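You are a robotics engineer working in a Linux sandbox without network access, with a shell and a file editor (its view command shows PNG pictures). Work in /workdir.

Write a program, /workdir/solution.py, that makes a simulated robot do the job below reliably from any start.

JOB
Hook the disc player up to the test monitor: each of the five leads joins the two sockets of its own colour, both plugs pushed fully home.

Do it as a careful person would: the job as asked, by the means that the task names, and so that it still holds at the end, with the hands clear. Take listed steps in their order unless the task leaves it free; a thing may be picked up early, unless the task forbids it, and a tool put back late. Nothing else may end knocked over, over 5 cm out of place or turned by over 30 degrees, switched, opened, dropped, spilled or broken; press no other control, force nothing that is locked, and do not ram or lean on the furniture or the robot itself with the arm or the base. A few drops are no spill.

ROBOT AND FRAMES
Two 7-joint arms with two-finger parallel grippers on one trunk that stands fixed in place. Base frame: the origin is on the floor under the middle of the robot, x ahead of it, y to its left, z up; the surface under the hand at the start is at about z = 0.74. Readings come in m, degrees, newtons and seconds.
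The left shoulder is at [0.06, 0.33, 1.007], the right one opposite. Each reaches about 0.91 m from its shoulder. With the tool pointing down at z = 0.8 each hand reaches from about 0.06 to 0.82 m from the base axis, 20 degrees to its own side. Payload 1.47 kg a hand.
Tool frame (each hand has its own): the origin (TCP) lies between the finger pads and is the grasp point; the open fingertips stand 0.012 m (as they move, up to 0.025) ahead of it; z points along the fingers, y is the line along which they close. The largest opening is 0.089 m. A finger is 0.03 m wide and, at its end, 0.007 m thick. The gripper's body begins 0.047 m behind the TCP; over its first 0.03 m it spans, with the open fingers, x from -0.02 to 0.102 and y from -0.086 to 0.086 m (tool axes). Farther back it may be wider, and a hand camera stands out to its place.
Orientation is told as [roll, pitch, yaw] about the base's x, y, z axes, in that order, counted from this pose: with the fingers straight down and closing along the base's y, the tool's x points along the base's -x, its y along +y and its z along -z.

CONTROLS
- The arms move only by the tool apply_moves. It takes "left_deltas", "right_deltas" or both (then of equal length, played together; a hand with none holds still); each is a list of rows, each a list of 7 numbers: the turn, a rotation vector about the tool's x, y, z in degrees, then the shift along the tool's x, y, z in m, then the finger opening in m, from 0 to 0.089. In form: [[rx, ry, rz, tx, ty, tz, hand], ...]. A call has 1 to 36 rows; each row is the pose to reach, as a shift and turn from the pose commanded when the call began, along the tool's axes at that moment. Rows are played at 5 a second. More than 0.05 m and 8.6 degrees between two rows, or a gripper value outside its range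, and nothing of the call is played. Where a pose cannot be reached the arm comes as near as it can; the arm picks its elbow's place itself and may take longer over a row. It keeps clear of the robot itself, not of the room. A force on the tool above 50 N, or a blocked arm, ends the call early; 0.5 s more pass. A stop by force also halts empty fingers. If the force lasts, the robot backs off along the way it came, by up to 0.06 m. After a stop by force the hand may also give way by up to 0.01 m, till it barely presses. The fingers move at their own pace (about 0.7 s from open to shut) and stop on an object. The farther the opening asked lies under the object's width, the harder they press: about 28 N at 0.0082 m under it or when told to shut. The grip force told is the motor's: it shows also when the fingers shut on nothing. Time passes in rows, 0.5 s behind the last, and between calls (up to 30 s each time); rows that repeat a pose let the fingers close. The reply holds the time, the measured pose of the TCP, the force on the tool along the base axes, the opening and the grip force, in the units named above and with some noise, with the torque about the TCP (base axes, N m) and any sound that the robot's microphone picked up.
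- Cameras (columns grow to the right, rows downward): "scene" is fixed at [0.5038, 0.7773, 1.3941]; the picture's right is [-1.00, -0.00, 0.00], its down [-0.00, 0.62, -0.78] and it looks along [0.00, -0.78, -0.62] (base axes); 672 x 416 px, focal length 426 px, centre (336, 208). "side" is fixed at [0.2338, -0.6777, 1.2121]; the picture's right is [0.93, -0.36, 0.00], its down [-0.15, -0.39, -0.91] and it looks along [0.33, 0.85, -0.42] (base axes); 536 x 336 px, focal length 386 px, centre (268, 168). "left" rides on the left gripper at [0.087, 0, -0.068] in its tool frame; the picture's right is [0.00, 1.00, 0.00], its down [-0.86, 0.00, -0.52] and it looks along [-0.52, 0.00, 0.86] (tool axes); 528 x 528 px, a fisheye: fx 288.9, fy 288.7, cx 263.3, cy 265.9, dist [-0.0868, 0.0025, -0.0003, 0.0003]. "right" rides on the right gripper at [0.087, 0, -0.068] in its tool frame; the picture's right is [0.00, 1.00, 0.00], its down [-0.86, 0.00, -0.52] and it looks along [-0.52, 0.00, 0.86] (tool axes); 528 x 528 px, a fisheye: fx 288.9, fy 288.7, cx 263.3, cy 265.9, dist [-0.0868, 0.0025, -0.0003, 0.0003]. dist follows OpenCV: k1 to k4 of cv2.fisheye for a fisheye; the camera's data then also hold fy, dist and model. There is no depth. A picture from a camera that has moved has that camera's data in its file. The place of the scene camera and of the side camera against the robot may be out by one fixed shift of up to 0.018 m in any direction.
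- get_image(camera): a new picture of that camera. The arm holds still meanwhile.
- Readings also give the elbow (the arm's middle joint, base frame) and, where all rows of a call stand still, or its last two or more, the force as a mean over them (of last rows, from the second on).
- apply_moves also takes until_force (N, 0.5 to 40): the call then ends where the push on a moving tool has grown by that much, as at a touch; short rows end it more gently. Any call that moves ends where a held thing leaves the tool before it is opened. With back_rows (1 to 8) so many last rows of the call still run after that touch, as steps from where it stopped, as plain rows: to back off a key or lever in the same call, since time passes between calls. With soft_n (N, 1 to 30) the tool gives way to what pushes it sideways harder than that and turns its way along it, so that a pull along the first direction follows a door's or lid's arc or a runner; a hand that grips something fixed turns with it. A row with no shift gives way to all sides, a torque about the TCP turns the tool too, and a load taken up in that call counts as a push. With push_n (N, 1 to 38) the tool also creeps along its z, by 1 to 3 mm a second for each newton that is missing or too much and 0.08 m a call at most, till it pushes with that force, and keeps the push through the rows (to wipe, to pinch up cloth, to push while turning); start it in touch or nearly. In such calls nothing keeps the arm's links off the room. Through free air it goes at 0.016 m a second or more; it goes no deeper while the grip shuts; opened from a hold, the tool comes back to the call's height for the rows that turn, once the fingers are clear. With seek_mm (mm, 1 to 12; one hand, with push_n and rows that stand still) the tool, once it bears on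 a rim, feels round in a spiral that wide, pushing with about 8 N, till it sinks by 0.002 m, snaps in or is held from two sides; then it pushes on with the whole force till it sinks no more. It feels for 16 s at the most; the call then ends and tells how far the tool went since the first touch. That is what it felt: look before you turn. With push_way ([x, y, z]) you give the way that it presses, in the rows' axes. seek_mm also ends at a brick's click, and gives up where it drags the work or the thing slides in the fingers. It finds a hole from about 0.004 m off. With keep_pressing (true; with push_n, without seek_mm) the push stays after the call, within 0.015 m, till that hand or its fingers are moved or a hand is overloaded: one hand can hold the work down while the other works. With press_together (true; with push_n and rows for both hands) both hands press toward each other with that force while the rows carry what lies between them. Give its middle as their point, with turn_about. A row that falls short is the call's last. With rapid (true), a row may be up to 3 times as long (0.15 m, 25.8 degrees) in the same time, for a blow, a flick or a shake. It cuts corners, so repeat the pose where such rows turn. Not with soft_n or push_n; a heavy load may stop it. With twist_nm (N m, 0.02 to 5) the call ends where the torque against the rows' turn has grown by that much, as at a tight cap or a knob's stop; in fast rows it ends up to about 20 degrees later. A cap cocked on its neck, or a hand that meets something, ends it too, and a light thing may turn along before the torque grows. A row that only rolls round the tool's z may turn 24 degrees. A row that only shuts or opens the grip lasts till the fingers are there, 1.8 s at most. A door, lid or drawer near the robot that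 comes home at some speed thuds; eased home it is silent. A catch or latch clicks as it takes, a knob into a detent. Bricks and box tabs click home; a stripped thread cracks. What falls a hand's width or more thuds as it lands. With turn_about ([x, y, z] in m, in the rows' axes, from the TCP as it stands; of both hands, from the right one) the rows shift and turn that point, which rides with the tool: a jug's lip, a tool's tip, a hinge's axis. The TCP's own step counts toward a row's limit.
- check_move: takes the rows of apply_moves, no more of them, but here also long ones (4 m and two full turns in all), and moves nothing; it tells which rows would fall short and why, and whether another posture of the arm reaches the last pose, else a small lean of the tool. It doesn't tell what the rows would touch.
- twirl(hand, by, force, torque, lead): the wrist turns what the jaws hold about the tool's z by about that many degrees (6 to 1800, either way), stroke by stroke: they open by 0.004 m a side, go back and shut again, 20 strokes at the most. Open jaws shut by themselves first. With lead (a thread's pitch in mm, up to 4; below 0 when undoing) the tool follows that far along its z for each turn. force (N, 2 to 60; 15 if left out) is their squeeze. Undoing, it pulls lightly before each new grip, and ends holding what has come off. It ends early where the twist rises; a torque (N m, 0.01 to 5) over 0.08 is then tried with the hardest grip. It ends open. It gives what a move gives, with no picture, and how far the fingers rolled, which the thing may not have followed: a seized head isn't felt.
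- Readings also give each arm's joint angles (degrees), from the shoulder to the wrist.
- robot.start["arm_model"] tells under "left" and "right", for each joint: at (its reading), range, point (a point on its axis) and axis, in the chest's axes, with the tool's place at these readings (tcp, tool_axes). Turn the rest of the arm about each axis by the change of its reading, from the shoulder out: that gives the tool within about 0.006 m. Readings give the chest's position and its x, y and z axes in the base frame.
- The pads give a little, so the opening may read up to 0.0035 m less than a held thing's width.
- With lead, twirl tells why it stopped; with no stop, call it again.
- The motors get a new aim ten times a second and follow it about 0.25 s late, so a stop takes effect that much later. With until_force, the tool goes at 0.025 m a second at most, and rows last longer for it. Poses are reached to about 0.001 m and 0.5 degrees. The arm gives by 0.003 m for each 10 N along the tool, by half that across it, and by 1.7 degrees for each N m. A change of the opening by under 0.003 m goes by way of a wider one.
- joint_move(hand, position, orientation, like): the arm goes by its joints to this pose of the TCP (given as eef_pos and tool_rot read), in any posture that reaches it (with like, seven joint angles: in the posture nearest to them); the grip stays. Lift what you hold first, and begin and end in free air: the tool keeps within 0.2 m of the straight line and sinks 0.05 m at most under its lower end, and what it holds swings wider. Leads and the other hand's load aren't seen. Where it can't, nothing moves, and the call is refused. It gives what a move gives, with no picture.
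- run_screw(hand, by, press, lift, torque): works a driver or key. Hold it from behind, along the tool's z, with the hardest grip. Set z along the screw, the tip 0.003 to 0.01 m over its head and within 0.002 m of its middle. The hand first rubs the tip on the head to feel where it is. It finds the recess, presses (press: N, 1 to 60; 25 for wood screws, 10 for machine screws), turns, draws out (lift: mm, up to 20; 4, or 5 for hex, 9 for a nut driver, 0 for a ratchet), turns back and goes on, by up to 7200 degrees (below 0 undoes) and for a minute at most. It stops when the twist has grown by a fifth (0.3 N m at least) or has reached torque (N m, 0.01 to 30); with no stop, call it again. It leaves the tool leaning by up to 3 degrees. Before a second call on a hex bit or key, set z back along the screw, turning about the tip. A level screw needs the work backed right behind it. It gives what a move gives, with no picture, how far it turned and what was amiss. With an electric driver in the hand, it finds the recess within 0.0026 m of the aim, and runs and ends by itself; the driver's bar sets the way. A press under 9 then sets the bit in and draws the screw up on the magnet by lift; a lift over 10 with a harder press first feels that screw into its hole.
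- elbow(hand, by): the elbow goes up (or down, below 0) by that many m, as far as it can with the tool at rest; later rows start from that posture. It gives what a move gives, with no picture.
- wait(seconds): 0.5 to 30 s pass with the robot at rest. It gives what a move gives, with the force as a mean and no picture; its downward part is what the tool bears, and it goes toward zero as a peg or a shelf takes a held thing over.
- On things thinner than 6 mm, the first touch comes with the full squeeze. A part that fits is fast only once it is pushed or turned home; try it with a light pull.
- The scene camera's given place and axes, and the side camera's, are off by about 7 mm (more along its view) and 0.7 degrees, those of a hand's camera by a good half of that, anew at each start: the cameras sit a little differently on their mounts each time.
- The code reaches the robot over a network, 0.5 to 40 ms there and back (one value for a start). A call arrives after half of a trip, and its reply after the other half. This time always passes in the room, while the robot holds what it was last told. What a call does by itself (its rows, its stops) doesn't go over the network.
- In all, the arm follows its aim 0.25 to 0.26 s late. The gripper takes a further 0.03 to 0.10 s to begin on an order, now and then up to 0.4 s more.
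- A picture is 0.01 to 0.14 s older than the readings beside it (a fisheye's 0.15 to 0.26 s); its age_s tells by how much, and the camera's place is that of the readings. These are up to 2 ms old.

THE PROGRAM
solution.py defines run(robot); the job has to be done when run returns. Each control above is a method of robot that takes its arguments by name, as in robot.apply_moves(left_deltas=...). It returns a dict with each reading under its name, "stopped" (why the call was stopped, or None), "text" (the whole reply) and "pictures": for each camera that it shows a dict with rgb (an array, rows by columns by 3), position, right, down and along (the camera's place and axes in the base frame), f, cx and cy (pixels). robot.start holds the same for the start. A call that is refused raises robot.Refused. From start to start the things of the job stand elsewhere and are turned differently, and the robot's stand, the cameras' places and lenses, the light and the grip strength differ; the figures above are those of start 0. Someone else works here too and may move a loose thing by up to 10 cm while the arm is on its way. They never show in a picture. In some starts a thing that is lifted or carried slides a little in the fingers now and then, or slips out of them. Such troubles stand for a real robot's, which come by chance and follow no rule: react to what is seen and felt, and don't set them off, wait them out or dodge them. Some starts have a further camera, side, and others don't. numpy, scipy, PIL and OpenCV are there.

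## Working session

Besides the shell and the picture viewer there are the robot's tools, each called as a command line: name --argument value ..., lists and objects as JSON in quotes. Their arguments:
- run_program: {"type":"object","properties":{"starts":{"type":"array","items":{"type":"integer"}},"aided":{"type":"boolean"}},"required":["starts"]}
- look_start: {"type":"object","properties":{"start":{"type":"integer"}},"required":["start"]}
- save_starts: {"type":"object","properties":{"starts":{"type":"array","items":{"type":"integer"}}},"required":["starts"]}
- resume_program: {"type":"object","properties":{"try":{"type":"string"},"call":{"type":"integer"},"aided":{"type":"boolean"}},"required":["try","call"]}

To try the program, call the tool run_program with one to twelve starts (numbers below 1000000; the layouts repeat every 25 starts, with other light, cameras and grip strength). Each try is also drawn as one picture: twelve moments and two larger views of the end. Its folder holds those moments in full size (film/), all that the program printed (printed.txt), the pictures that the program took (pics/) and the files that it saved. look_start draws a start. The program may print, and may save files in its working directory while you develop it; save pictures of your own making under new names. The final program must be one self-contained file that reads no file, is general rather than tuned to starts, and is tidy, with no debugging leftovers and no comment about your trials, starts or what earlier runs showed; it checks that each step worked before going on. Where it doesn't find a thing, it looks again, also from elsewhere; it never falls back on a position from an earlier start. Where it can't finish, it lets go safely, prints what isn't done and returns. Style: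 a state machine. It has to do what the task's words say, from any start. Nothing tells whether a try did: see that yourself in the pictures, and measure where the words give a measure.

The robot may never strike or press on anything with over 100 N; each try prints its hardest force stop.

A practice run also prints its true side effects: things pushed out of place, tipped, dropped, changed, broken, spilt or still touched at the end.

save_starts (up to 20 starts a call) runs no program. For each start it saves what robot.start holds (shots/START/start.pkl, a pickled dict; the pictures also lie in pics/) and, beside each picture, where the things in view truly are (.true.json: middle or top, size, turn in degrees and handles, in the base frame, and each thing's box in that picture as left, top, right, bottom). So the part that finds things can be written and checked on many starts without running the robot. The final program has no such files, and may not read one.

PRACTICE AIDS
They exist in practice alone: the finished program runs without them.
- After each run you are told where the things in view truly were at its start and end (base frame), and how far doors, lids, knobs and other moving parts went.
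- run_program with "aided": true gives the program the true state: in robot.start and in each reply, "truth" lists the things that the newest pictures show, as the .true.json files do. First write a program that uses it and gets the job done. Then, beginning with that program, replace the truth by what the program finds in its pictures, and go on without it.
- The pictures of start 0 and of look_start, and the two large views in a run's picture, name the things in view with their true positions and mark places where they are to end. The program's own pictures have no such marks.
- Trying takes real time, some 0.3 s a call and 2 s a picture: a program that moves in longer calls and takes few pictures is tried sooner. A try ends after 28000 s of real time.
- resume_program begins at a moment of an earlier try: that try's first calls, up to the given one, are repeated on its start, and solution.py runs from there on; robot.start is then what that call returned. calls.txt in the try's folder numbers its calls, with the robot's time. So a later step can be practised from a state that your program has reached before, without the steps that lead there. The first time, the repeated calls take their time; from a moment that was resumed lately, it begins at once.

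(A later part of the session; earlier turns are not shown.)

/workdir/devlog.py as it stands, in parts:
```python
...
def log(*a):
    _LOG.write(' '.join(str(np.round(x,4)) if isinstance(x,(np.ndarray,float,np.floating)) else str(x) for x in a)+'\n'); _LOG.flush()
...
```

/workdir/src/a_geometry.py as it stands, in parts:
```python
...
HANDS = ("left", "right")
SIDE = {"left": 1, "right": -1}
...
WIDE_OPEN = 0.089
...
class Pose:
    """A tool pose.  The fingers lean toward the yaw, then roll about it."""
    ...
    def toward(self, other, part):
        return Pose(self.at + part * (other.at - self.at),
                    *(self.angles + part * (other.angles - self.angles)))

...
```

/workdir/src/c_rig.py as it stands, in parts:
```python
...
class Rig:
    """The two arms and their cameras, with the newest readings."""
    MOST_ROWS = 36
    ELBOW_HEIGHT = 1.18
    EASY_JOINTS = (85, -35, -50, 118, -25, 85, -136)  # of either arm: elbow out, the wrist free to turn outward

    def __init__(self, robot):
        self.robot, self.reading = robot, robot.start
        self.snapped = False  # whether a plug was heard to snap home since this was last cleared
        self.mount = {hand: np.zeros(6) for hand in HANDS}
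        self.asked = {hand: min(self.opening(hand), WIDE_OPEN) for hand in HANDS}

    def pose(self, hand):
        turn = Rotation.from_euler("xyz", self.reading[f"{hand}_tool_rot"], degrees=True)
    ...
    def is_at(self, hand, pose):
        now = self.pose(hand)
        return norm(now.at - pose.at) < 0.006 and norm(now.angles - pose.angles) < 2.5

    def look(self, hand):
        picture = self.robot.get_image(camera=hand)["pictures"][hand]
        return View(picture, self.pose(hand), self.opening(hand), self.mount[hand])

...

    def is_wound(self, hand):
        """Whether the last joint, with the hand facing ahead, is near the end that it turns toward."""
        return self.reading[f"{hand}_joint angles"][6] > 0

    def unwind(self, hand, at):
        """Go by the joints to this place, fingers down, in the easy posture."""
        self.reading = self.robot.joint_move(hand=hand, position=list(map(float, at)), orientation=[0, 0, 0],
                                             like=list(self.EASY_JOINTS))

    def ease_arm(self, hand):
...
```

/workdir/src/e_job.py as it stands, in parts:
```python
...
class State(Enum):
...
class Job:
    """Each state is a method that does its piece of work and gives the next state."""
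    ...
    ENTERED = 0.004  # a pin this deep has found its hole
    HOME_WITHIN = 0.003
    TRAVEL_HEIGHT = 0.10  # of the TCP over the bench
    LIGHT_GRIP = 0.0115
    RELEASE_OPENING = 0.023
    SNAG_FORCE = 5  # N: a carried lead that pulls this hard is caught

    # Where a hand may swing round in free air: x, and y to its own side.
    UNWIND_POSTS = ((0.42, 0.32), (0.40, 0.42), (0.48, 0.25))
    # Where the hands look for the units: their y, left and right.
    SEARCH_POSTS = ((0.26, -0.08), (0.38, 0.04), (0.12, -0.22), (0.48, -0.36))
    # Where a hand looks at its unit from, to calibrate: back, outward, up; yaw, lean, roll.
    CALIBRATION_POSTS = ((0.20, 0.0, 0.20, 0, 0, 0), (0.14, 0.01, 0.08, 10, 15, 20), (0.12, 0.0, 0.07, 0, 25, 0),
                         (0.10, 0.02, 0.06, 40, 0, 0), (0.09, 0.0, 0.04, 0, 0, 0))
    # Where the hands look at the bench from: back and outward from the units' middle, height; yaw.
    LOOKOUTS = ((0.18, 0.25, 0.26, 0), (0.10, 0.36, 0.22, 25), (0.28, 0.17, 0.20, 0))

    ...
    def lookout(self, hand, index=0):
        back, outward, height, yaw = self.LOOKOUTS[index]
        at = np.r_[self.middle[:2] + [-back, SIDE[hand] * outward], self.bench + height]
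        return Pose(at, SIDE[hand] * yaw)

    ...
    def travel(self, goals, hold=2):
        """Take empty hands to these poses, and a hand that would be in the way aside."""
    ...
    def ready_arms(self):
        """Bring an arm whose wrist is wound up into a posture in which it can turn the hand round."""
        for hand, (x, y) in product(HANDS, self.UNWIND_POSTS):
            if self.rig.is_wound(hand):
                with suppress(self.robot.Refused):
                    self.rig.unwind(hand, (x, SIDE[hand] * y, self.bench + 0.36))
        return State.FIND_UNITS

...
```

run_program --starts '[76,143,11,130,132,134,135,138,140,144,145,149]' --aided true

```text
start 76: the program ran to its end; ended at 598 s after 344 calls; force stops 0; side effects: none; picture: runs/020_start76/film.png
truly, at the start (base frame, m): red phono lead middle [0.423, 0.048, 0.743]; red plug middle [0.395, 0.298, 0.746], turned 18.0 degrees; red plug middle [0.456, -0.201, 0.746], turned 22.0 degrees; white phono lead middle [0.509, 0.112, 0.743]; white plug middle [0.496, 0.363, 0.746], turned 18.0 degrees; white plug middle [0.527, -0.139, 0.746], turned 14.0 degrees; green phono lead middle [0.552, 0.172, 0.743]; green plug middle [0.559, 0.423, 0.746], turned 8.0 degrees; green plug middle [0.558, -0.079, 0.746], turned 12.0 degrees; orange phono lead middle [0.59, 0.087, 0.744]; orange plug middle [0.587, 0.337, 0.746], turned 163.0 degrees; orange plug middle [0.581, -0.163, 0.746], turned 173.0 degrees; blue phono lead middle [0.639, 0.161, 0.743]; blue plug middle [0.65, 0.413, 0.746], turned 9.0 degrees; blue plug middle [0.634, -0.09, 0.746], turned 18.0 degrees; blue damper middle [0.503, 0.526, 0.753], turned -90.0 degrees
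truly, at the end (base frame, m): red phono lead middle [0.57, 0.124, 0.759]; red plug middle [0.696, 0.29, 0.772], turned 137.0 degrees; red plug middle [0.655, -0.042, 0.772], turned 76.0 degrees; white phono lead middle [0.552, 0.187, 0.754]; white plug middle [0.697, 0.257, 0.772], turned 176.0 degrees; white plug middle [0.664, 0.089, 0.772], turned 83.0 degrees; green phono lead middle [0.566, 0.218, 0.754]; green plug middle [0.693, 0.356, 0.772], turned 120.0 degrees; green plug middle [0.662, 0.056, 0.772], turned 84.0 degrees; orange phono lead middle [0.56, 0.13, 0.758]; orange plug middle [0.698, 0.225, 0.772], turned -88.0 degrees; orange plug middle [0.66, 0.023, 0.772], turned -94.0 degrees; blue phono lead middle [0.574, 0.166, 0.753]; blue plug middle [0.694, 0.323, 0.772], turned -88.0 degrees; blue plug middle [0.658, -0.009, 0.772], turned -93.0 degrees; blue damper middle [0.503, 0.526, 0.753], turned -90.0 degrees
All five leads are home at both ends.
sim 598.4 real 1628 {'READY_ARMS': 1, 'FIND_UNITS': 1, 'CALIBRATE': 1, 'PLAN': 13, 'TAKE_PLUG': 12, 'CARRY': 12, 'INSERT': 11, 'RELEASE': 10, 'LAY_DOWN': 1, 'CHECK': 1}

start 143: the program ran to its end; ended at 579 s after 328 calls; force stops 0; side effects: none; picture: runs/020_start143/film.png
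truly, at the start (base frame, m): red phono lead middle [0.436, 0.01, 0.743]; red plug middle [0.437, 0.262, 0.746], turned 12.0 degrees; red plug middle [0.44, -0.241, 0.746], turned 29.0 degrees; white phono lead middle [0.475, 0.151, 0.743]; white plug middle [0.504, 0.401, 0.746], turned 13.0 degrees; white plug middle [0.458, -0.1, 0.746], turned 6.0 degrees; green phono lead middle [0.536, 0.164, 0.743]; green plug middle [0.545, 0.415, 0.746], turned 16.0 degrees; green plug middle [0.533, -0.087, 0.746], turned 11.0 degrees; orange phono lead middle [0.645, 0.062, 0.743]; orange plug middle [0.604, 0.31, 0.746], turned 31.0 degrees; orange plug middle [0.69, -0.184, 0.746], turned 24.0 degrees; blue phono lead middle [0.626, 0.077, 0.744]; blue plug middle [0.671, 0.325, 0.746], turned -10.0 degrees; blue plug middle [0.61, -0.174, 0.746], turned 171.0 degrees; blue damper middle [0.503, 0.526, 0.753], turned -90.0 degrees
truly, at the end (base frame, m): red phono lead middle [0.591, 0.136, 0.754]; red plug middle [0.69, 0.307, 0.772], turned 87.0 degrees; red plug middle [0.674, -0.05, 0.772], turned -24.0 degrees; white phono lead middle [0.554, 0.188, 0.754]; white plug middle [0.687, 0.274, 0.772], turned -110.0 degrees; white plug middle [0.675, 0.082, 0.772], turned -89.0 degrees; green phono lead middle [0.581, 0.216, 0.753]; green plug middle [0.695, 0.372, 0.772], turned 127.0 degrees; green plug middle [0.675, 0.049, 0.772], turned -89.0 degrees; orange phono lead middle [0.603, 0.094, 0.753]; orange plug middle [0.684, 0.241, 0.772], turned 85.0 degrees; orange plug middle [0.674, 0.016, 0.772], turned 102.0 degrees; blue phono lead middle [0.593, 0.162, 0.753]; blue plug middle [0.693, 0.339, 0.772], turned 86.0 degrees; blue plug middle [0.674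, -0.017, 0.772], turned -41.0 degrees; blue damper middle [0.503, 0.526, 0.753], turned -90.0 degrees
All five leads are home at both ends.
sim 578.9 real 1711 {'READY_ARMS': 1, 'FIND_UNITS': 1, 'CALIBRATE': 1, 'PLAN': 12, 'TAKE_CABLE': 1, 'LAY_DOWN': 1, 'TAKE_PLUG': 10, 'CARRY': 10, 'INSERT': 10, 'RELEASE': 11, 'RESEAT': 1, 'CHECK': 1}

start 11: the program ran to its end; ended at 557 s after 315 calls; force stops 0; side effects: none; picture: runs/020_start11/film.png
truly, at the start (base frame, m): red phono lead middle [0.594, 0.099, 0.743]; red plug middle [0.653, 0.338, 0.746], turned 8.0 degrees; red plug middle [0.558, -0.146, 0.746], turned 14.0 degrees; white phono lead middle [0.599, 0.11, 0.745]; white plug middle [0.608, 0.356, 0.746], turned 168.0 degrees; white plug middle [0.609, -0.138, 0.746], turned -1.0 degrees; green phono lead middle [0.503, 0.177, 0.743]; green plug middle [0.536, 0.426, 0.746], turned 10.0 degrees; green plug middle [0.474, -0.073, 0.746], turned 6.0 degrees; orange phono lead middle [0.611, 0.081, 0.745]; orange plug middle [0.579, 0.326, 0.746], turned -2.0 degrees; orange plug middle [0.677, -0.16, 0.746], turned -171.0 degrees; blue phono lead middle [0.66, 0.178, 0.743]; blue plug middle [0.673, 0.429, 0.746], turned 0.0 degrees; blue plug middle [0.627, -0.069, 0.747], turned 83.0 degrees; blue damper middle [0.503, 0.576, 0.753], turned -90.0 degrees
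truly, at the end (base frame, m): red phono lead middle [0.581, 0.186, 0.755]; red plug middle [0.696, 0.351, 0.772], turned 89.0 degrees; red plug middle [0.668, 0.011, 0.772], turned 85.0 degrees; white phono lead middle [0.615, 0.179, 0.757]; white plug middle [0.695, 0.318, 0.772], turned -91.0 degrees; white plug middle [0.677, 0.142, 0.772], turned 87.0 degrees; green phono lead middle [0.576, 0.272, 0.755]; green plug middle [0.698, 0.417, 0.772], turned -36.0 degrees; green plug middle [0.675, 0.11, 0.772], turned 84.0 degrees; orange phono lead middle [0.615, 0.14, 0.76]; orange plug middle [0.694, 0.285, 0.772], turned 75.0 degrees; orange plug middle [0.673, 0.077, 0.772], turned -93.0 degrees; blue phono lead middle [0.585, 0.223, 0.752]; blue plug middle [0.697, 0.384, 0.772], turned -92.0 degrees; blue plug middle [0.671, 0.044, 0.772], turned 83.0 degrees; blue damper middle [0.503, 0.576, 0.753], turned -90.0 degrees
All five leads are home at both ends.
sim 556.5 real 1656 {'READY_ARMS': 1, 'FIND_UNITS': 1, 'CALIBRATE': 1, 'PLAN': 12, 'TAKE_PLUG': 11, 'CARRY': 10, 'INSERT': 10, 'RELEASE': 10, 'LAY_DOWN': 1, 'CHECK': 1}

start 130: the program ran to its end; ended at 548 s after 316 calls; force stops 0; side effects: none; picture: runs/020_start130/film.png
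truly, at the start (base frame, m): red phono lead middle [0.424, 0.102, 0.743]; red plug middle [0.444, 0.352, 0.746], turned 7.0 degrees; red plug middle [0.409, -0.149, 0.746], turned 11.0 degrees; white phono lead middle [0.503, 0.155, 0.743]; white plug middle [0.511, 0.407, 0.746], turned 14.0 degrees; white plug middle [0.501, -0.096, 0.746], turned 10.0 degrees; green phono lead middle [0.565, 0.077, 0.744]; green plug middle [0.575, 0.328, 0.746], turned 0.0 degrees; green plug middle [0.575, -0.174, 0.746], turned -179.0 degrees; orange phono lead middle [0.56, 0.188, 0.743]; orange plug middle [0.546, 0.43, 0.746], turned 145.0 degrees; orange plug middle [0.599, -0.055, 0.746], turned 140.0 degrees; blue phono lead middle [0.644, 0.16, 0.743]; blue plug middle [0.659, 0.411, 0.746], turned 8.0 degrees; blue plug middle [0.635, -0.091, 0.746], turned 17.0 degrees; blue damper middle [0.503, 0.526, 0.753], turned -90.0 degrees
truly, at the end (base frame, m): red phono lead middle [0.581, 0.134, 0.76]; red plug middle [0.683, 0.303, 0.772], turned 147.0 degrees; red plug middle [0.681, -0.046, 0.772], turned -84.0 degrees; white phono lead middle [0.56, 0.183, 0.754]; white plug middle [0.683, 0.27, 0.772], turned 92.0 degrees; white plug middle [0.696, 0.085, 0.772], turned 81.0 degrees; green phono lead middle [0.578, 0.211, 0.753]; green plug middle [0.681, 0.369, 0.772], turned 113.0 degrees; green plug middle [0.692, 0.052, 0.772], turned 82.0 degrees; orange phono lead middle [0.565, 0.152, 0.754]; orange plug middle [0.684, 0.237, 0.772], turned -138.0 degrees; orange plug middle [0.688, 0.019, 0.772], turned 83.0 degrees; blue phono lead middle [0.585, 0.165, 0.753]; blue plug middle [0.682, 0.336, 0.772], turned -167.0 degrees; blue plug middle [0.685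, -0.013, 0.772], turned -94.0 degrees; blue damper middle [0.503, 0.526, 0.753], turned -90.0 degrees
All five leads are home at both ends.
sim 548.5 real 1563 {'READY_ARMS': 1, 'FIND_UNITS': 1, 'CALIBRATE': 1, 'PLAN': 12, 'TAKE_CABLE': 1, 'LAY_DOWN': 1, 'TAKE_PLUG': 10, 'CARRY': 10, 'INSERT': 10, 'RELEASE': 10, 'CHECK': 1}

start 132: the program ran to its end; ended at 524 s after 296 calls; force stops 0; side effects: none; picture: runs/020_start132/film.png
truly, at the start (base frame, m): red phono lead middle [0.513, 0.035, 0.743]; red plug middle [0.461, 0.277, 0.746], turned 164.0 degrees; red plug middle [0.575, -0.206, 0.746], turned 33.0 degrees; white phono lead middle [0.49, 0.2, 0.744]; white plug middle [0.468, 0.449, 0.746], turned 12.0 degrees; white plug middle [0.497, -0.048, 0.747], turned 83.0 degrees; green phono lead middle [0.623, 0.063, 0.743]; green plug middle [0.569, 0.305, 0.747], turned 104.0 degrees; green plug middle [0.665, -0.179, 0.746], turned 160.0 degrees; orange phono lead middle [0.586, 0.18, 0.743]; orange plug middle [0.606, 0.431, 0.746], turned 3.0 degrees; orange plug middle [0.572, -0.071, 0.746], turned 23.0 degrees; blue phono lead middle [0.625, 0.125, 0.744]; blue plug middle [0.651, 0.374, 0.746], turned 20.0 degrees; blue plug middle [0.606, -0.126, 0.746], turned 1.0 degrees; blue damper middle [0.503, 0.526, 0.753], turned -90.0 degrees
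truly, at the end (base frame, m): red phono lead middle [0.584, 0.118, 0.763]; red plug middle [0.694, 0.29, 0.772], turned -82.0 degrees; red plug middle [0.673, -0.057, 0.772], turned -14.0 degrees; white phono lead middle [0.553, 0.177, 0.755]; white plug middle [0.695, 0.257, 0.772], turned -95.0 degrees; white plug middle [0.666, 0.075, 0.772], turned 94.0 degrees; green phono lead middle [0.609, 0.193, 0.76]; green plug middle [0.692, 0.356, 0.772], turned 146.0 degrees; green plug middle [0.668, 0.042, 0.772], turned 91.0 degrees; orange phono lead middle [0.56, 0.132, 0.753]; orange plug middle [0.696, 0.224, 0.772], turned 168.0 degrees; orange plug middle [0.669, 0.009, 0.772], turned 91.0 degrees; blue phono lead middle [0.595, 0.157, 0.752]; blue plug middle [0.693, 0.323, 0.772], turned 160.0 degrees; blue plug middle [0.671, -0.024, 0.772], turned 2.0 degrees; blue damper middle [0.503, 0.526, 0.753], turned -90.0 degrees
All five leads are home at both ends.
sim 524.1 real 1511 {'READY_ARMS': 1, 'FIND_UNITS': 1, 'CALIBRATE': 1, 'PLAN': 11, 'TAKE_PLUG': 10, 'CARRY': 10, 'INSERT': 10, 'RELEASE': 10, 'CHECK': 1}

start 134: the program ran to its end; ended at 560 s after 318 calls; force stops 0; side effects: none; picture: runs/020_start134/film.png
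truly, at the start (base frame, m): red phono lead middle [0.436, 0.029, 0.743]; red plug middle [0.473, 0.278, 0.746], turned 3.0 degrees; red plug middle [0.405, -0.22, 0.746], turned 7.0 degrees; white phono lead middle [0.479, -0.051, 0.743]; white plug middle [0.522, 0.197, 0.746], turned 10.0 degrees; white plug middle [0.442, -0.3, 0.746], turned 5.0 degrees; green phono lead middle [0.651, -0.033, 0.743]; green plug middle [0.65, 0.219, 0.746], turned 18.0 degrees; green plug middle [0.657, -0.284, 0.746], turned 13.0 degrees; orange phono lead middle [0.562, 0.017, 0.744]; orange plug middle [0.607, 0.261, 0.746], turned 0.0 degrees; orange plug middle [0.559, -0.233, 0.746], turned 9.0 degrees; blue phono lead middle [0.589, 0.061, 0.743]; blue plug middle [0.561, 0.31, 0.746], turned 17.0 degrees; blue plug middle [0.622, -0.188, 0.746], turned 21.0 degrees
truly, at the end (base frame, m): red phono lead middle [0.59, 0.009, 0.76]; red plug middle [0.685, 0.187, 0.772], turned 127.0 degrees; red plug middle [0.699, -0.16, 0.772], turned 6.0 degrees; white phono lead middle [0.565, 0.059, 0.754]; white plug middle [0.69, 0.155, 0.772], turned 100.0 degrees; white plug middle [0.699, -0.028, 0.772], turned 89.0 degrees; green phono lead middle [0.582, 0.077, 0.753]; green plug middle [0.675, 0.252, 0.772], turned 110.0 degrees; green plug middle [0.699, -0.061, 0.772], turned -49.0 degrees; orange phono lead middle [0.571, 0.016, 0.754]; orange plug middle [0.696, 0.122, 0.772], turned -81.0 degrees; orange plug middle [0.699, -0.094, 0.772], turned -89.0 degrees; blue phono lead middle [0.59, 0.047, 0.752]; blue plug middle [0.68, 0.22, 0.772], turned 149.0 degrees; blue plug middle [0.699, -0.127, 0.772], turned 19.0 degrees; blue damper middle [0.503, 0.426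, 0.753], turned -90.0 degrees
All five leads are home at both ends.
sim 559.6 real 1526 {'READY_ARMS': 1, 'FIND_UNITS': 1, 'CALIBRATE': 1, 'PLAN': 12, 'TAKE_PLUG': 10, 'CARRY': 10, 'INSERT': 10, 'RELEASE': 10, 'TAKE_CABLE': 1, 'LAY_DOWN': 1, 'CHECK': 1}

start 135: the program ran to its end; ended at 534 s after 303 calls; force stops 0; side effects: none; picture: runs/020_start135/film.png
truly, at the start (base frame, m): red phono lead middle [0.43, 0.064, 0.743]; red plug middle [0.429, 0.315, 0.746], turned 9.0 degrees; red plug middle [0.445, -0.187, 0.746], turned 19.0 degrees; white phono lead middle [0.438, 0.029, 0.744]; white plug middle [0.496, 0.274, 0.746], turned 169.0 degrees; white plug middle [0.399, -0.219, 0.746], turned 1.0 degrees; green phono lead middle [0.572, 0.026, 0.743]; green plug middle [0.559, 0.277, 0.746], turned 18.0 degrees; green plug middle [0.59, -0.225, 0.746], turned 14.0 degrees; orange phono lead middle [0.591, 0.15, 0.743]; orange plug middle [0.583, 0.401, 0.746], turned 12.0 degrees; orange plug middle [0.603, -0.102, 0.746], turned 21.0 degrees; blue phono lead middle [0.639, 0.087, 0.743]; blue plug middle [0.628, 0.339, 0.746], turned 14.0 degrees; blue plug middle [0.655, -0.164, 0.746], turned 23.0 degrees; blue damper middle [0.503, 0.476, 0.753], turned -90.0 degrees
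truly, at the end (base frame, m): red phono lead middle [0.572, 0.068, 0.761]; red plug middle [0.663, 0.236, 0.772], turned 106.0 degrees; red plug middle [0.684, -0.104, 0.772], turned -94.0 degrees; white phono lead middle [0.543, 0.117, 0.755]; white plug middle [0.662, 0.203, 0.772], turned -124.0 degrees; white plug middle [0.682, 0.028, 0.772], turned -88.0 degrees; green phono lead middle [0.575, 0.13, 0.755]; green plug middle [0.665, 0.302, 0.772], turned 88.0 degrees; green plug middle [0.683, -0.005, 0.772], turned 90.0 degrees; orange phono lead middle [0.547, 0.081, 0.754]; orange plug middle [0.66, 0.17, 0.772], turned 161.0 degrees; orange plug middle [0.683, -0.038, 0.772], turned 89.0 degrees; blue phono lead middle [0.574, 0.1, 0.754]; blue plug middle [0.664, 0.269, 0.772], turned 146.0 degrees; blue plug middle [0.683, -0.071, 0.772], turned -58.0 degrees; blue damper middle [0.503, 0.476, 0.753], turned -90.0 degrees
All five leads are home at both ends.
sim 533.9 real 1458 {'READY_ARMS': 1, 'FIND_UNITS': 1, 'CALIBRATE': 1, 'PLAN': 12, 'TAKE_PLUG': 11, 'CARRY': 10, 'INSERT': 10, 'RELEASE': 10, 'CHECK': 1}

start 138: the program ran to its end; ended at 530 s after 301 calls; force stops 0; side effects: none; picture: runs/020_start138/film.png
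truly, at the start (base frame, m): red phono lead middle [0.437, -0.117, 0.743]; red plug middle [0.397, 0.131, 0.746], turned 21.0 degrees; red plug middle [0.482, -0.365, 0.746], turned 25.0 degrees; white phono lead middle [0.491, 0.038, 0.743]; white plug middle [0.497, 0.289, 0.746], turned 18.0 degrees; white plug middle [0.491, -0.214, 0.746], turned 14.0 degrees; green phono lead middle [0.557, -0.101, 0.743]; green plug middle [0.537, 0.149, 0.746], turned 13.0 degrees; green plug middle [0.581, -0.351, 0.746], turned 18.0 degrees; orange phono lead middle [0.59, -0.072, 0.744]; orange plug middle [0.584, 0.178, 0.746], turned 14.0 degrees; orange plug middle [0.543, -0.317, 0.746], turned 38.0 degrees; blue phono lead middle [0.665, -0.039, 0.743]; blue plug middle [0.647, 0.212, 0.746], turned 16.0 degrees; blue plug middle [0.689, -0.29, 0.746], turned 25.0 degrees
truly, at the end (base frame, m): red phono lead middle [0.598, -0.04, 0.759]; red plug middle [0.693, 0.145, 0.772], turned 175.0 degrees; red plug middle [0.702, -0.206, 0.772], turned -61.0 degrees; white phono lead middle [0.57, 0.024, 0.754]; white plug middle [0.695, 0.112, 0.772], turned -110.0 degrees; white plug middle [0.702, -0.074, 0.772], turned -77.0 degrees; green phono lead middle [0.586, 0.05, 0.755]; green plug middle [0.688, 0.211, 0.772], turned -100.0 degrees; green plug middle [0.702, -0.107, 0.772], turned -30.0 degrees; orange phono lead middle [0.587, -0.035, 0.756]; orange plug middle [0.697, 0.079, 0.772], turned 93.0 degrees; orange plug middle [0.702, -0.14, 0.772], turned 88.0 degrees; blue phono lead middle [0.599, 0.001, 0.753]; blue plug middle [0.691, 0.178, 0.772], turned -87.0 degrees; blue plug middle [0.702, -0.173, 0.772], turned -90.0 degrees; blue damper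 middle [0.503, 0.376, 0.753], turned -90.0 degrees
All five leads are home at both ends.
sim 529.8 real 1498 {'READY_ARMS': 1, 'FIND_UNITS': 1, 'CALIBRATE': 1, 'PLAN': 11, 'TAKE_PLUG': 10, 'CARRY': 10, 'INSERT': 10, 'RELEASE': 10, 'CHECK': 1}

start 140: the program ran to its end; ended at 532 s after 299 calls; force stops 0; side effects: none; picture: runs/020_start140/film.png
truly, at the start (base frame, m): red phono lead middle [0.406, 0.041, 0.743]; red plug middle [0.346, 0.285, 0.746], turned 25.0 degrees; red plug middle [0.471, -0.203, 0.746], turned 29.0 degrees; white phono lead middle [0.535, 0.001, 0.743]; white plug middle [0.522, 0.252, 0.746], turned 23.0 degrees; white plug middle [0.553, -0.25, 0.746], turned 18.0 degrees; green phono lead middle [0.64, -0.019, 0.744]; green plug middle [0.656, 0.229, 0.746], turned 11.0 degrees; green plug middle [0.633, -0.269, 0.746], turned 6.0 degrees; orange phono lead middle [0.565, 0.127, 0.743]; orange plug middle [0.548, 0.378, 0.746], turned 14.0 degrees; orange plug middle [0.587, -0.124, 0.746], turned 23.0 degrees; blue phono lead middle [0.643, 0.119, 0.743]; blue plug middle [0.631, 0.36, 0.746], turned 137.0 degrees; blue plug middle [0.663, -0.122, 0.746], turned 156.0 degrees; blue damper middle [0.503, 0.476, 0.753], turned -90.0 degrees
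truly, at the end (base frame, m): red phono lead middle [0.593, 0.074, 0.762]; red plug middle [0.702, 0.239, 0.772], turned -154.0 degrees; red plug middle [0.697, -0.093, 0.772], turned -64.0 degrees; white phono lead middle [0.592, 0.085, 0.763]; white plug middle [0.702, 0.206, 0.772], turned -90.0 degrees; white plug middle [0.699, 0.039, 0.772], turned -90.0 degrees; green phono lead middle [0.592, 0.146, 0.752]; green plug middle [0.702, 0.305, 0.772], turned -90.0 degrees; green plug middle [0.697, 0.006, 0.772], turned -89.0 degrees; orange phono lead middle [0.574, 0.088, 0.753]; orange plug middle [0.702, 0.173, 0.772], turned 131.0 degrees; orange plug middle [0.698, -0.027, 0.772], turned 88.0 degrees; blue phono lead middle [0.598, 0.116, 0.754]; blue plug middle [0.702, 0.272, 0.772], turned -115.0 degrees; blue plug middle [0.697, -0.06, 0.772], turned -13.0 degrees; blue damper middle [0.503, 0.476, 0.753], turned -90.0 degrees
All five leads are home at both ends.
sim 532.5 real 1608 {'READY_ARMS': 1, 'FIND_UNITS': 1, 'CALIBRATE': 1, 'PLAN': 11, 'TAKE_PLUG': 10, 'CARRY': 10, 'INSERT': 10, 'RELEASE': 10, 'CHECK': 1}

start 144: the program ran to its end; ended at 579 s after 332 calls; force stops 0; side effects: none; picture: runs/020_start144/film.png
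truly, at the start (base frame, m): red phono lead middle [0.425, 0.068, 0.743]; red plug middle [0.46, 0.317, 0.746], turned 3.0 degrees; red plug middle [0.394, -0.181, 0.746], turned 7.0 degrees; white phono lead middle [0.469, 0.062, 0.743]; white plug middle [0.508, 0.311, 0.746], turned 6.0 degrees; white plug middle [0.436, -0.187, 0.746], turned 2.0 degrees; green phono lead middle [0.542, 0.131, 0.743]; green plug middle [0.545, 0.383, 0.746], turned 17.0 degrees; green plug middle [0.544, -0.12, 0.746], turned 13.0 degrees; orange phono lead middle [0.663, 0.062, 0.743]; orange plug middle [0.655, 0.313, 0.746], turned 12.0 degrees; orange plug middle [0.675, -0.19, 0.746], turned 21.0 degrees; blue phono lead middle [0.621, 0.142, 0.743]; blue plug middle [0.613, 0.394, 0.746], turned 13.0 degrees; blue plug middle [0.633, -0.109, 0.746], turned 22.0 degrees; blue damper middle [0.503, 0.526, 0.753], turned -90.0 degrees
truly, at the end (base frame, m): red phono lead middle [0.583, 0.107, 0.759]; red plug middle [0.687, 0.273, 0.772], turned -164.0 degrees; red plug middle [0.688, -0.062, 0.772], turned -49.0 degrees; white phono lead middle [0.558, 0.157, 0.753]; white plug middle [0.688, 0.24, 0.772], turned 152.0 degrees; white plug middle [0.687, 0.07, 0.772], turned -89.0 degrees; green phono lead middle [0.575, 0.18, 0.753]; green plug middle [0.685, 0.339, 0.772], turned -102.0 degrees; green plug middle [0.687, 0.037, 0.772], turned -89.0 degrees; orange phono lead middle [0.568, 0.134, 0.754]; orange plug middle [0.688, 0.207, 0.772], turned 93.0 degrees; orange plug middle [0.687, 0.004, 0.772], turned 87.0 degrees; blue phono lead middle [0.584, 0.141, 0.753]; blue plug middle [0.686, 0.306, 0.772], turned -162.0 degrees; blue plug middle [0.688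, -0.029, 0.772], turned 88.0 degrees; blue damper middle [0.503, 0.526, 0.753], turned -90.0 degrees
All five leads are home at both ends.
sim 578.8 real 1572 {'READY_ARMS': 1, 'FIND_UNITS': 1, 'CALIBRATE': 1, 'PLAN': 12, 'TAKE_PLUG': 10, 'CARRY': 10, 'INSERT': 10, 'RELEASE': 11, 'TAKE_CABLE': 1, 'LAY_DOWN': 1, 'RESEAT': 1, 'CHECK': 1}

start 145: the program ran to its end; ended at 552 s after 309 calls; force stops 0; side effects: none; picture: runs/020_start145/film.png
truly, at the start (base frame, m): red phono lead middle [0.505, -0.015, 0.744]; red plug middle [0.474, 0.228, 0.746], turned 150.0 degrees; red plug middle [0.566, -0.256, 0.746], turned -172.0 degrees; white phono lead middle [0.444, 0.031, 0.743]; white plug middle [0.452, 0.282, 0.746], turned 13.0 degrees; white plug middle [0.44, -0.22, 0.746], turned 9.0 degrees; green phono lead middle [0.514, 0.039, 0.744]; green plug middle [0.553, 0.286, 0.746], turned 6.0 degrees; green plug middle [0.477, -0.209, 0.746], turned 173.0 degrees; orange phono lead middle [0.533, 0.083, 0.743]; orange plug middle [0.495, 0.328, 0.746], turned 121.0 degrees; orange plug middle [0.569, -0.163, 0.746], turned 30.0 degrees; blue phono lead middle [0.656, -0.007, 0.743]; blue plug middle [0.626, 0.243, 0.746], turned 18.0 degrees; blue plug middle [0.691, -0.256, 0.746], turned 27.0 degrees; test monitor middle [0.782, -0.05, 0.844], turned -93.0 degrees
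truly, at the end (base frame, m): red phono lead middle [0.585, 0.065, 0.756]; red plug middle [0.69, 0.231, 0.772], turned -88.0 degrees; red plug middle [0.68, -0.11, 0.772], turned -93.0 degrees; white phono lead middle [0.56, 0.115, 0.756]; white plug middle [0.692, 0.198, 0.772], turned 63.0 degrees; white plug middle [0.687, 0.021, 0.772], turned -90.0 degrees; green phono lead middle [0.575, 0.143, 0.754]; green plug middle [0.687, 0.297, 0.772], turned -97.0 degrees; green plug middle [0.685, -0.012, 0.772], turned -91.0 degrees; orange phono lead middle [0.567, 0.078, 0.752]; orange plug middle [0.694, 0.165, 0.772], turned -129.0 degrees; orange plug middle [0.684, -0.045, 0.772], turned -140.0 degrees; blue phono lead middle [0.586, 0.099, 0.752]; blue plug middle [0.689, 0.264, 0.772], turned -106.0 degrees; blue plug middle [0.682, -0.077, 0.772], turned -41.0 degrees; blue damper middle [0.503, 0.476, 0.753], turned -90.0 degrees
All five leads are home at both ends.
sim 551.7 real 1571 {'READY_ARMS': 1, 'FIND_UNITS': 1, 'CALIBRATE': 1, 'PLAN': 11, 'TAKE_PLUG': 10, 'CARRY': 10, 'INSERT': 10, 'RELEASE': 10, 'CHECK': 1}

start 149: the program ran to its end; ended at 592 s after 330 calls; force stops 0; side effects: none; picture: runs/020_start149/film.png
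truly, at the start (base frame, m): red phono lead middle [0.457, -0.056, 0.743]; red plug middle [0.429, 0.193, 0.746], turned 18.0 degrees; red plug middle [0.491, -0.306, 0.746], turned 22.0 degrees; white phono lead middle [0.498, 0.082, 0.743]; white plug middle [0.488, 0.333, 0.746], turned 22.0 degrees; white plug middle [0.514, -0.169, 0.746], turned 18.0 degrees; green phono lead middle [0.605, -0.032, 0.743]; green plug middle [0.614, 0.219, 0.746], turned 16.0 degrees; green plug middle [0.602, -0.283, 0.746], turned 11.0 degrees; orange phono lead middle [0.549, -0.021, 0.743]; orange plug middle [0.571, 0.229, 0.746], turned 5.0 degrees; orange plug middle [0.531, -0.272, 0.746], turned 14.0 degrees; blue phono lead middle [0.694, 0.137, 0.743]; blue plug middle [0.761, 0.38, 0.746], turned -22.0 degrees; blue plug middle [0.633, -0.107, 0.746], turned 49.0 degrees
truly, at the end (base frame, m): red phono lead middle [0.587, 0.004, 0.753]; red plug middle [0.682, 0.169, 0.772], turned 116.0 degrees; red plug middle [0.694, -0.165, 0.772], turned -50.0 degrees; white phono lead middle [0.561, 0.068, 0.755]; white plug middle [0.688, 0.137, 0.772], turned 4.0 degrees; white plug middle [0.687, -0.033, 0.772], turned -62.0 degrees; green phono lead middle [0.584, 0.063, 0.754]; green plug middle [0.67, 0.234, 0.772], turned 101.0 degrees; green plug middle [0.688, -0.067, 0.772], turned 75.0 degrees; orange phono lead middle [0.572, -0.004, 0.755]; orange plug middle [0.694, 0.105, 0.772], turned -79.0 degrees; orange plug middle [0.69, -0.099, 0.772], turned -101.0 degrees; blue phono lead middle [0.599, 0.013, 0.756]; blue plug middle [0.676, 0.202, 0.772], turned -78.0 degrees; blue plug middle [0.692, -0.132, 0.772], turned 93.0 degrees; blue damper middle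 [0.503, 0.426, 0.753], turned -90.0 degrees
All five leads are home at both ends.
sim 592.1 real 1737 {'READY_ARMS': 1, 'FIND_UNITS': 1, 'CALIBRATE': 1, 'PLAN': 12, 'TAKE_PLUG': 11, 'CARRY': 10, 'INSERT': 10, 'RELEASE': 10, 'LAY_DOWN': 2, 'TIP_UNIT': 1, 'CHECK': 1}
```

```bash
cd /workdir; cp -r src src_v5; for s in 76 143 11 130 132 134 135 138 140 144 145 149; do python3 lg.py 020_start$s | sed 's/ CHECK.*//' | grep -E "<|RESEAT|LAY|miss|STOP|\(thud|\([a-z]" | sed "s/^/$s: /" | cut -c1-230; done; python3 t27.py 020_; grep -h "joint" runs/020_*/log.txt | cut -c1-250
```

```text
76: #103 v28 blue l 0.642 0.351 0.747 60 0.000 -0.000 (25,046,) L-0.5F5 v30 d-4 d-4 !STOP(#124) <NOTE sought [ 3.3618  0.8659 -3.9966] #124 v30> d3 <BACK OUT insert+17 #126 v30> LAY_DOWN
76: #243 v52 white l 0.504 0.393 0.747 60 0.000 -0.000 (25,046,) L4.8F16 !STOP(#256) <GIVE UP carry+9 #256 v53>
143: #23 v13 blue l 0.645 0.222 0.744 69 0.000 0.000 CABLE TO 0.526 0.148 69 LAY_DOWN
143: #229 v51 green l 0.548 0.439 0.747 90 0.000 0.000 (25,046,) L-0.4F6 v53 d2 d9 <NOTE no snap [-2.6  2.4  2.2] #253 v53> <NOTE no snap [3.  1.3 0.8] #254 v53> <NOTE no snap [ 7.3  1.8 -1.6] #255 v53> seat 4.14/0.97 RESEAT seat 
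11: #48 v17 orange r 0.676 -0.159 0.747 -78 8 10 (25,067,) L1.5F3 v19 d-2 d-2 !STOP(#69) <NOTE sought [ 6.244  -0.8801  0.1149] #69 v19> d6 seat 0.01/0.96
11: #77 v22 white r 0.616 -0.138 0.747 -78 12 15 (25,077,) L3.1F5 v24 d0 d0 !STOP(#98) <NOTE sought [ 7.7757 -1.0373 -0.5943] #98 v24> d8 seat -0.88/0.97
11: #160 v37 green r 0.476 -0.071 0.747 -96 12 15 (25,077,) L2.4F4 v39 d-3 d-3 !STOP(#181) <NOTE sought [ 5.434  -0.9737 -0.415 ] #181 v39> d5 seat -0.08/0.96
11: #217 v47 red l 0.654 0.344 0.747 72 0.000 0.000 PIN TO 0.644 0.414 79 (09,012,) LAY_DOWN
130: #22 v13 blue l 0.645 0.308 0.744 73 0.000 0.000 CABLE TO 0.535 0.221 73 LAY_DOWN
130: #284 v61 red l 0.445 0.351 0.746 102 0.000 -0.000 (25,046,) L-0.1F6 v63 d-2 d-1 !STOP(#305) <NOTE sought [ 7.4318  0.0756 -0.6667] #305 v63> d7 seat -0.57/0.97
132: #238 v53 green l 0.537 0.286 0.748 78 0.000 0.000 (25,046,) !STOP(#247) L0.1F5 v55 d7 seat -0.51/0.97
134: #50 v18 green l 0.648 0.229 0.744 64 0.000 0.000 CABLE TO 0.626 0.134 82 LAY_DOWN
135: #185 v43 white l 0.531 0.347 0.747 60 0.000 -0.000 <GIVE UP take_plug+23 #188 v44>
138:  <unit not located #20 v12>
140: #49 v18 green r 0.636 -0.267 0.747 -90 8 10 (25,067,) L1.6F4 v20 d-3 d-2 !STOP(#70) <NOTE sought [ 9.102  -0.582  -1.2871] #70 v20> d9 seat 1.08/0.97
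144: #49 v18 orange l 0.646 0.218 0.745 64 0.000 0.000 CABLE TO 0.535 0.133 64 LAY_DOWN
144: #64 v21 orange l 0.616 0.263 0.747 36 0.000 -0.000 (25,046,) L2.4F10 v23 d2 d3 !STOP(#85) <NOTE sought [7.8674 3.2508 0.5038] #85 v23> d8 <NOTE no snap [-7.5 -2.5  0.9] #90 v23> <NOTE no snap [-0.5 -2.1 -0.6] #91 v23> <NOTE n
145: #78 v23 orange r 0.571 -0.168 0.748 -78 0.000 0.000 (25,046,) L1.1F5 v25 d-1 d-1 !STOP(#98) <NOTE sought [ 6.4635 -0.2169  0.2357] #98 v25> d6 seat -0.41/0.96
145: #108 v28 green r 0.477 -0.208 0.748 -96 0.000 10 (25,046,) L-0.5F4 v30 d-1 d-1 !STOP(#128) <NOTE sought [ 6.3126 -0.5534 -0.226 ] #128 v30> d6 seat -0.76/0.97
145: #222 v48 red l 0.470 0.278 0.748 108 0.000 -0.000 (25,046,) L-0.5F6 v50 d3 d4 !STOP(#242) <NOTE sought [ 7.3369  1.7287 -1.8677] #242 v50> d7 seat 0.76/0.97
145: #279 v58 white l 0.458 0.337 0.748 66 0.000 -0.000 (25,046,) L-1.5F4 v60 d-1 d-1 !STOP(#299) <NOTE sought [11.0809 -2.1751 -0.024 ] #299 v60> d11 seat -0.86/0.97
149: #48 v18 blue r 0.637 -0.100 0.747 -102 0.000 0.000 TO 0.454 -0.410 -102 (21,046,) L3.5F10 LAY_DOWN TIP_UNIT <NOTE lifted [ 1.57 -0.04 -9.4 ] #68 v20> LAY_DOWN
121 mean x,y,z,tilt,h,tries,zmid [-5.   -0.1  -0.13 90.23  0.57  1.26 -0.58] sd [1.39 0.69 0.81 1.11 0.43 0.59 0.77] miss 24 seek 11
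left [-5.15  0.01 -0.19 90.27  0.56  1.19 -0.63]
right [-4.86 -0.21 -0.06 90.18  0.57  1.33 -0.54]
by h [(-1, 10, np.float64(0.3), np.float64(-5.5), np.float64(-0.6)), (0, 50, np.float64(0.12), np.float64(-4.9), np.float64(-0.1)), (0.5, 39, np.float64(0.21), np.float64(-5.0), np.float64(-0.1)), (1, 20, np.float64(0.25), np.float64(-5.0), np.float64(-0.1))]
miss z [-2.2 -1.6 -1.3 -1.2 -1.1 -1.  -1.  -0.9 -0.7 -0.7 -0.6 -0.3 -0.2 -0.1 -0.1 -0.  -0.  -0.   0.1  0.2  1.2  2.3]
hit z pct [-1.83 -0.99  0.    0.68  1.4 ]
   #1 t=6.7 joint {'hand': 'left', 'position': [0.42, 0.32, 1.1], 'orientation': [0, 0, 0], 'like': [85, -35, -50, 118, -25, 85, -136]} l n0 [0.4198, 0.3201, 1.1003] [-0.1, 0.0, 0.2] F[-1.5, -0.1, 0.0] w0.0888 
   #1 t=6.7 joint {'hand': 'left', 'position': [0.42, 0.32, 1.1], 'orientation': [0, 0, 0], 'like': [85, -35, -50, 118, -25, 85, -136]} l n0 [0.4195, 0.32, 1.0997] [-0.2, 0.1, -0.2] F[-0.1, -0.1, -0.5] w0.0888 
   #133 t=239.6 apply  r n6 [0.6807, -0.0338, 0.8553] [0.1, -0.2, 3.6] F[-0.3, 0.5, -0.8] w0.0228 ['right hand out of reach, approached as far as the arm can: row 4 (row 4: joint 1 at its end (1 is at the shoulder); short by 0.003 m and 0.0 degrees)'
   #1 t=6.9 joint {'hand': 'left', 'position': [0.42, 0.32, 1.1], 'orientation': [0, 0, 0], 'like': [85, -35, -50, 118, -25, 85, -136]} l n0 [0.4195, 0.32, 1.1001] [-0.1, 0.1, 0.1] F[-0.8, -0.8, -0.2] w0.0888 
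```

```bash
cd /workdir; grep -l "at its end" runs/01[5-9]*/log.txt runs/020*/log.txt; grep -c "out of reach" runs/01[78]*/log.txt runs/020*/log.txt | grep -v ":0"; grep -E "VIEW.*right|out of reach" runs/020_start145/log.txt | cut -c1-200 | sed -n 5,24p; python3 - <<'E'
import glob,re,numpy as np
J=[]
for f in glob.glob('/workdir/runs/01[78]*/log.txt')+glob.glob('/workdir/runs/020*/log.txt'):
    if '018_start76' in f: continue
    for l in open(f):
        if 'VIEW' in l and int(l.split()[2])>11: J.append(eval(re.search(r'\[.*\]',l).group(0)))
J=np.array(J); A=J[:,1]<0
for s in (A,~A): print(s.sum()); print(np.percentile(J[s],[0,1,50,99,100],axis=0).round())
E
```

```text
runs/015_start49/log.txt
runs/018_start74/log.txt
runs/018_start76/log.txt
runs/020_start149/log.txt
runs/017_start53/log.txt:1
runs/017_start59/log.txt:1
runs/017_start60/log.txt:1
runs/017_start62/log.txt:1
runs/017_start63/log.txt:2
runs/017_start67/log.txt:1
runs/017_start70/log.txt:1
runs/018_start59/log.txt:1
runs/018_start72/log.txt:1
runs/018_start74/log.txt:1
runs/018_start75/log.txt:1
runs/018_start76/log.txt:219
runs/018_start86/log.txt:1
runs/020_start11/log.txt:1
runs/020_start134/log.txt:11
runs/020_start135/log.txt:1
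runs/020_start138/log.txt:3
runs/020_start145/log.txt:10
runs/020_start149/log.txt:1
   #15 VIEW 9 right real 39 [58, 39, -39, 95, 28, 56, -131] 1.21
   #18 VIEW 11 right real 45 [52, 41, -30, 90, 24, 55, -167] 1.2
   #22 t=25.6 elbow {'hand': 'right', 'by': -0.11560000000000015} r n0 [0.5212, -0.157, 1.0006] [0.1, 0.2, -0.3] F[-0.1, -0.8, 0.3] w0.0885 ['right hand out of reach, approached as far as the arm can:
   #23 VIEW 13 right real 82 [96, 19, -84, 107, 20, 72, -174] 1.28
   #25 VIEW 14 right real 110 [46, 58, -61, 79, 52, 72, -115] 1.14
   #35 VIEW 15 right real 174 [54, 49, -47, 78, 36, 69, -172] 1.17
   #47 VIEW 16 right real 226 [48, 53, -43, 68, 35, 71, -171] 1.15
   #50 t=77.7 elbow {'hand': 'right', 'by': -0.11719999999999997} r n0 [0.5209, -0.159, 1.0042] [0.1, 0.1, 0.3] F[-1.2, 0.7, -0.1] w0.0883 ['right hand out of reach, approached as far as the arm can: 
   #51 VIEW 18 right real 236 [96, 18, -85, 106, 20, 73, -175] 1.28
   #78 t=128.5 elbow {'hand': 'right', 'by': -0.10250000000000004} r n0 [0.5201, -0.1569, 1.001] [0.1, 0.2, 0.3] F[-0.2, 0.2, -1.1] w0.0883 ['right hand out of reach, approached as far as the arm can:
   #79 VIEW 23 right real 378 [96, 17, -83, 107, 18, 72, -173] 1.28
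   #81 VIEW 24 right real 389 [74, 45, -68, 108, 48, 62, -115] 1.2
   #91 VIEW 25 right real 448 [54, 53, -47, 70, 38, 72, -169] 1.16
   #105 VIEW 26 right real 518 [46, 59, -42, 56, 35, 78, -166] 1.12
   #108 t=180.8 elbow {'hand': 'right', 'by': -0.11420000000000008} r n0 [0.5214, -0.1559, 1.0013] [0.2, 0.3, -0.2] F[-0.9, -0.2, 0.1] w0.0884 ['right hand out of reach, approached as far as the arm c
   #109 VIEW 28 right real 528 [95, 18, -83, 106, 20, 73, -174] 1.29
   #111 VIEW 29 right real 541 [96, 34, -83, 132, 44, 52, -100] 1.25
   #121 VIEW 30 right real 635 [51, 50, -41, 73, 43, 67, -172] 1.17
   #135 VIEW 31 right real 713 [44, 54, -37, 63, 41, 70, -171] 1.15
   #138 t=236.7 elbow {'hand': 'right', 'by': -0.11480000000000001} r n0 [0.5192, -0.1554, 1.0004] [0.1, 0.1, 0.1] F[0.0, 0.3, 0.6] w0.0888 ['right hand out of reach, approached as far as the arm can:
854
[[  64.  -80. -120.   50.  -81.   43. -161.]
 [  83.  -75. -115.   62.  -74.   49. -159.]
 [ 124.  -57. -101.  106.  -55.   82. -134.]
 [ 172.  -32.  -68.  146.  -42.  100.  -28.]
 [ 176.  -21.  -60.  160.  -30.  106.   -7.]]
1098
[[-113.    0.  -99.   19.  -74.   45. -176.]
 [ -90.   12.  -84.   52.  -68.   50. -174.]
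 [ -39.   56.   76.   98.  -54.   81. -126.]
 [  96.   74.  108.  144.   41.   94.  -20.]
 [ 118.   78.  112.  158.   52.   96.    4.]]
```

```bash
cd /workdir; python3 - <<'E'
def sub(f,a,b):
    s=open(f).read(); assert s.count(a)==1,(f,a,s.count(a)); open(f,'w').write(s.replace(a,b))
sub('src/c_rig.py','''    EASY_JOINTS = (85, -35, -50, 118, -25, 85, -136)  # of either arm: elbow out, the wrist free to turn outward
''','''    EASY_JOINTS = (-75, 60, 100, 118, -54, 100, -135)  # of either arm: the elbow out, each joint far from its ends
''')
sub('src/c_rig.py','''    def is_wound(self, hand):
        """Whether the last joint, with the hand facing ahead, is near the end that it turns toward."""
        return self.reading[f"{hand}_joint angles"][6] > 0

    def unwind(self, hand, at):
        """Go by the joints to this place, fingers down, in the easy posture."""
        self.reading = self.robot.joint_move(hand=hand, position=list(map(float, at)), orientation=[0, 0, 0],
                                             like=list(self.EASY_JOINTS))
''','''    def take_posture(self, hand, at):
        """Go by the joints to this place, fingers down, in the easy posture.  False if the arm doesn't get there."""
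        with suppress(self.robot.Refused):
            self.reading = self.robot.joint_move(hand=hand, position=at, orientation=[0, 0, 0],
                                                 like=list(self.EASY_JOINTS))
        return self.is_at(hand, Pose(np.array(at)))
''')
sub('src/e_job.py','''        """Bring an arm whose wrist is wound up into a posture in which it can turn the hand round."""
        for hand, (x, y) in product(HANDS, self.UNWIND_POSTS):
            if self.rig.is_wound(hand):
                with suppress(self.robot.Refused):
                    self.rig.unwind(hand, (x, SIDE[hand] * y, self.bench + 0.36))
''','''        """Bring each arm, high over the bench, into a posture in which it can turn the hand right round."""
        for hand in HANDS:
            for x, y in self.READY_POSTS:
                if self.rig.take_posture(hand, [x, SIDE[hand] * y, self.bench + 0.34]):
                    break
''')
sub('src/e_job.py','''    UNWIND_POSTS = ((0.42, 0.32), (0.40, 0.42), (0.48, 0.25))''','''    READY_POSTS = ((0.44, 0.30), (0.42, 0.40), (0.48, 0.24))''')
E
cat > x5.py <<'E'

def _stop(s):
    s.rig.asked = dict.fromkeys(HANDS, WIDE_OPEN)
    s.travel({hand: s.lookout(hand, 0) for hand in HANDS})
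    for h in HANDS: s.rig.look(h)
    s.let_go=lambda:None; s.report=lambda:None
    return State.DONE
Job.plan=_stop
E
python3 build.py dev x5.py
```

```text
1771 lines
```

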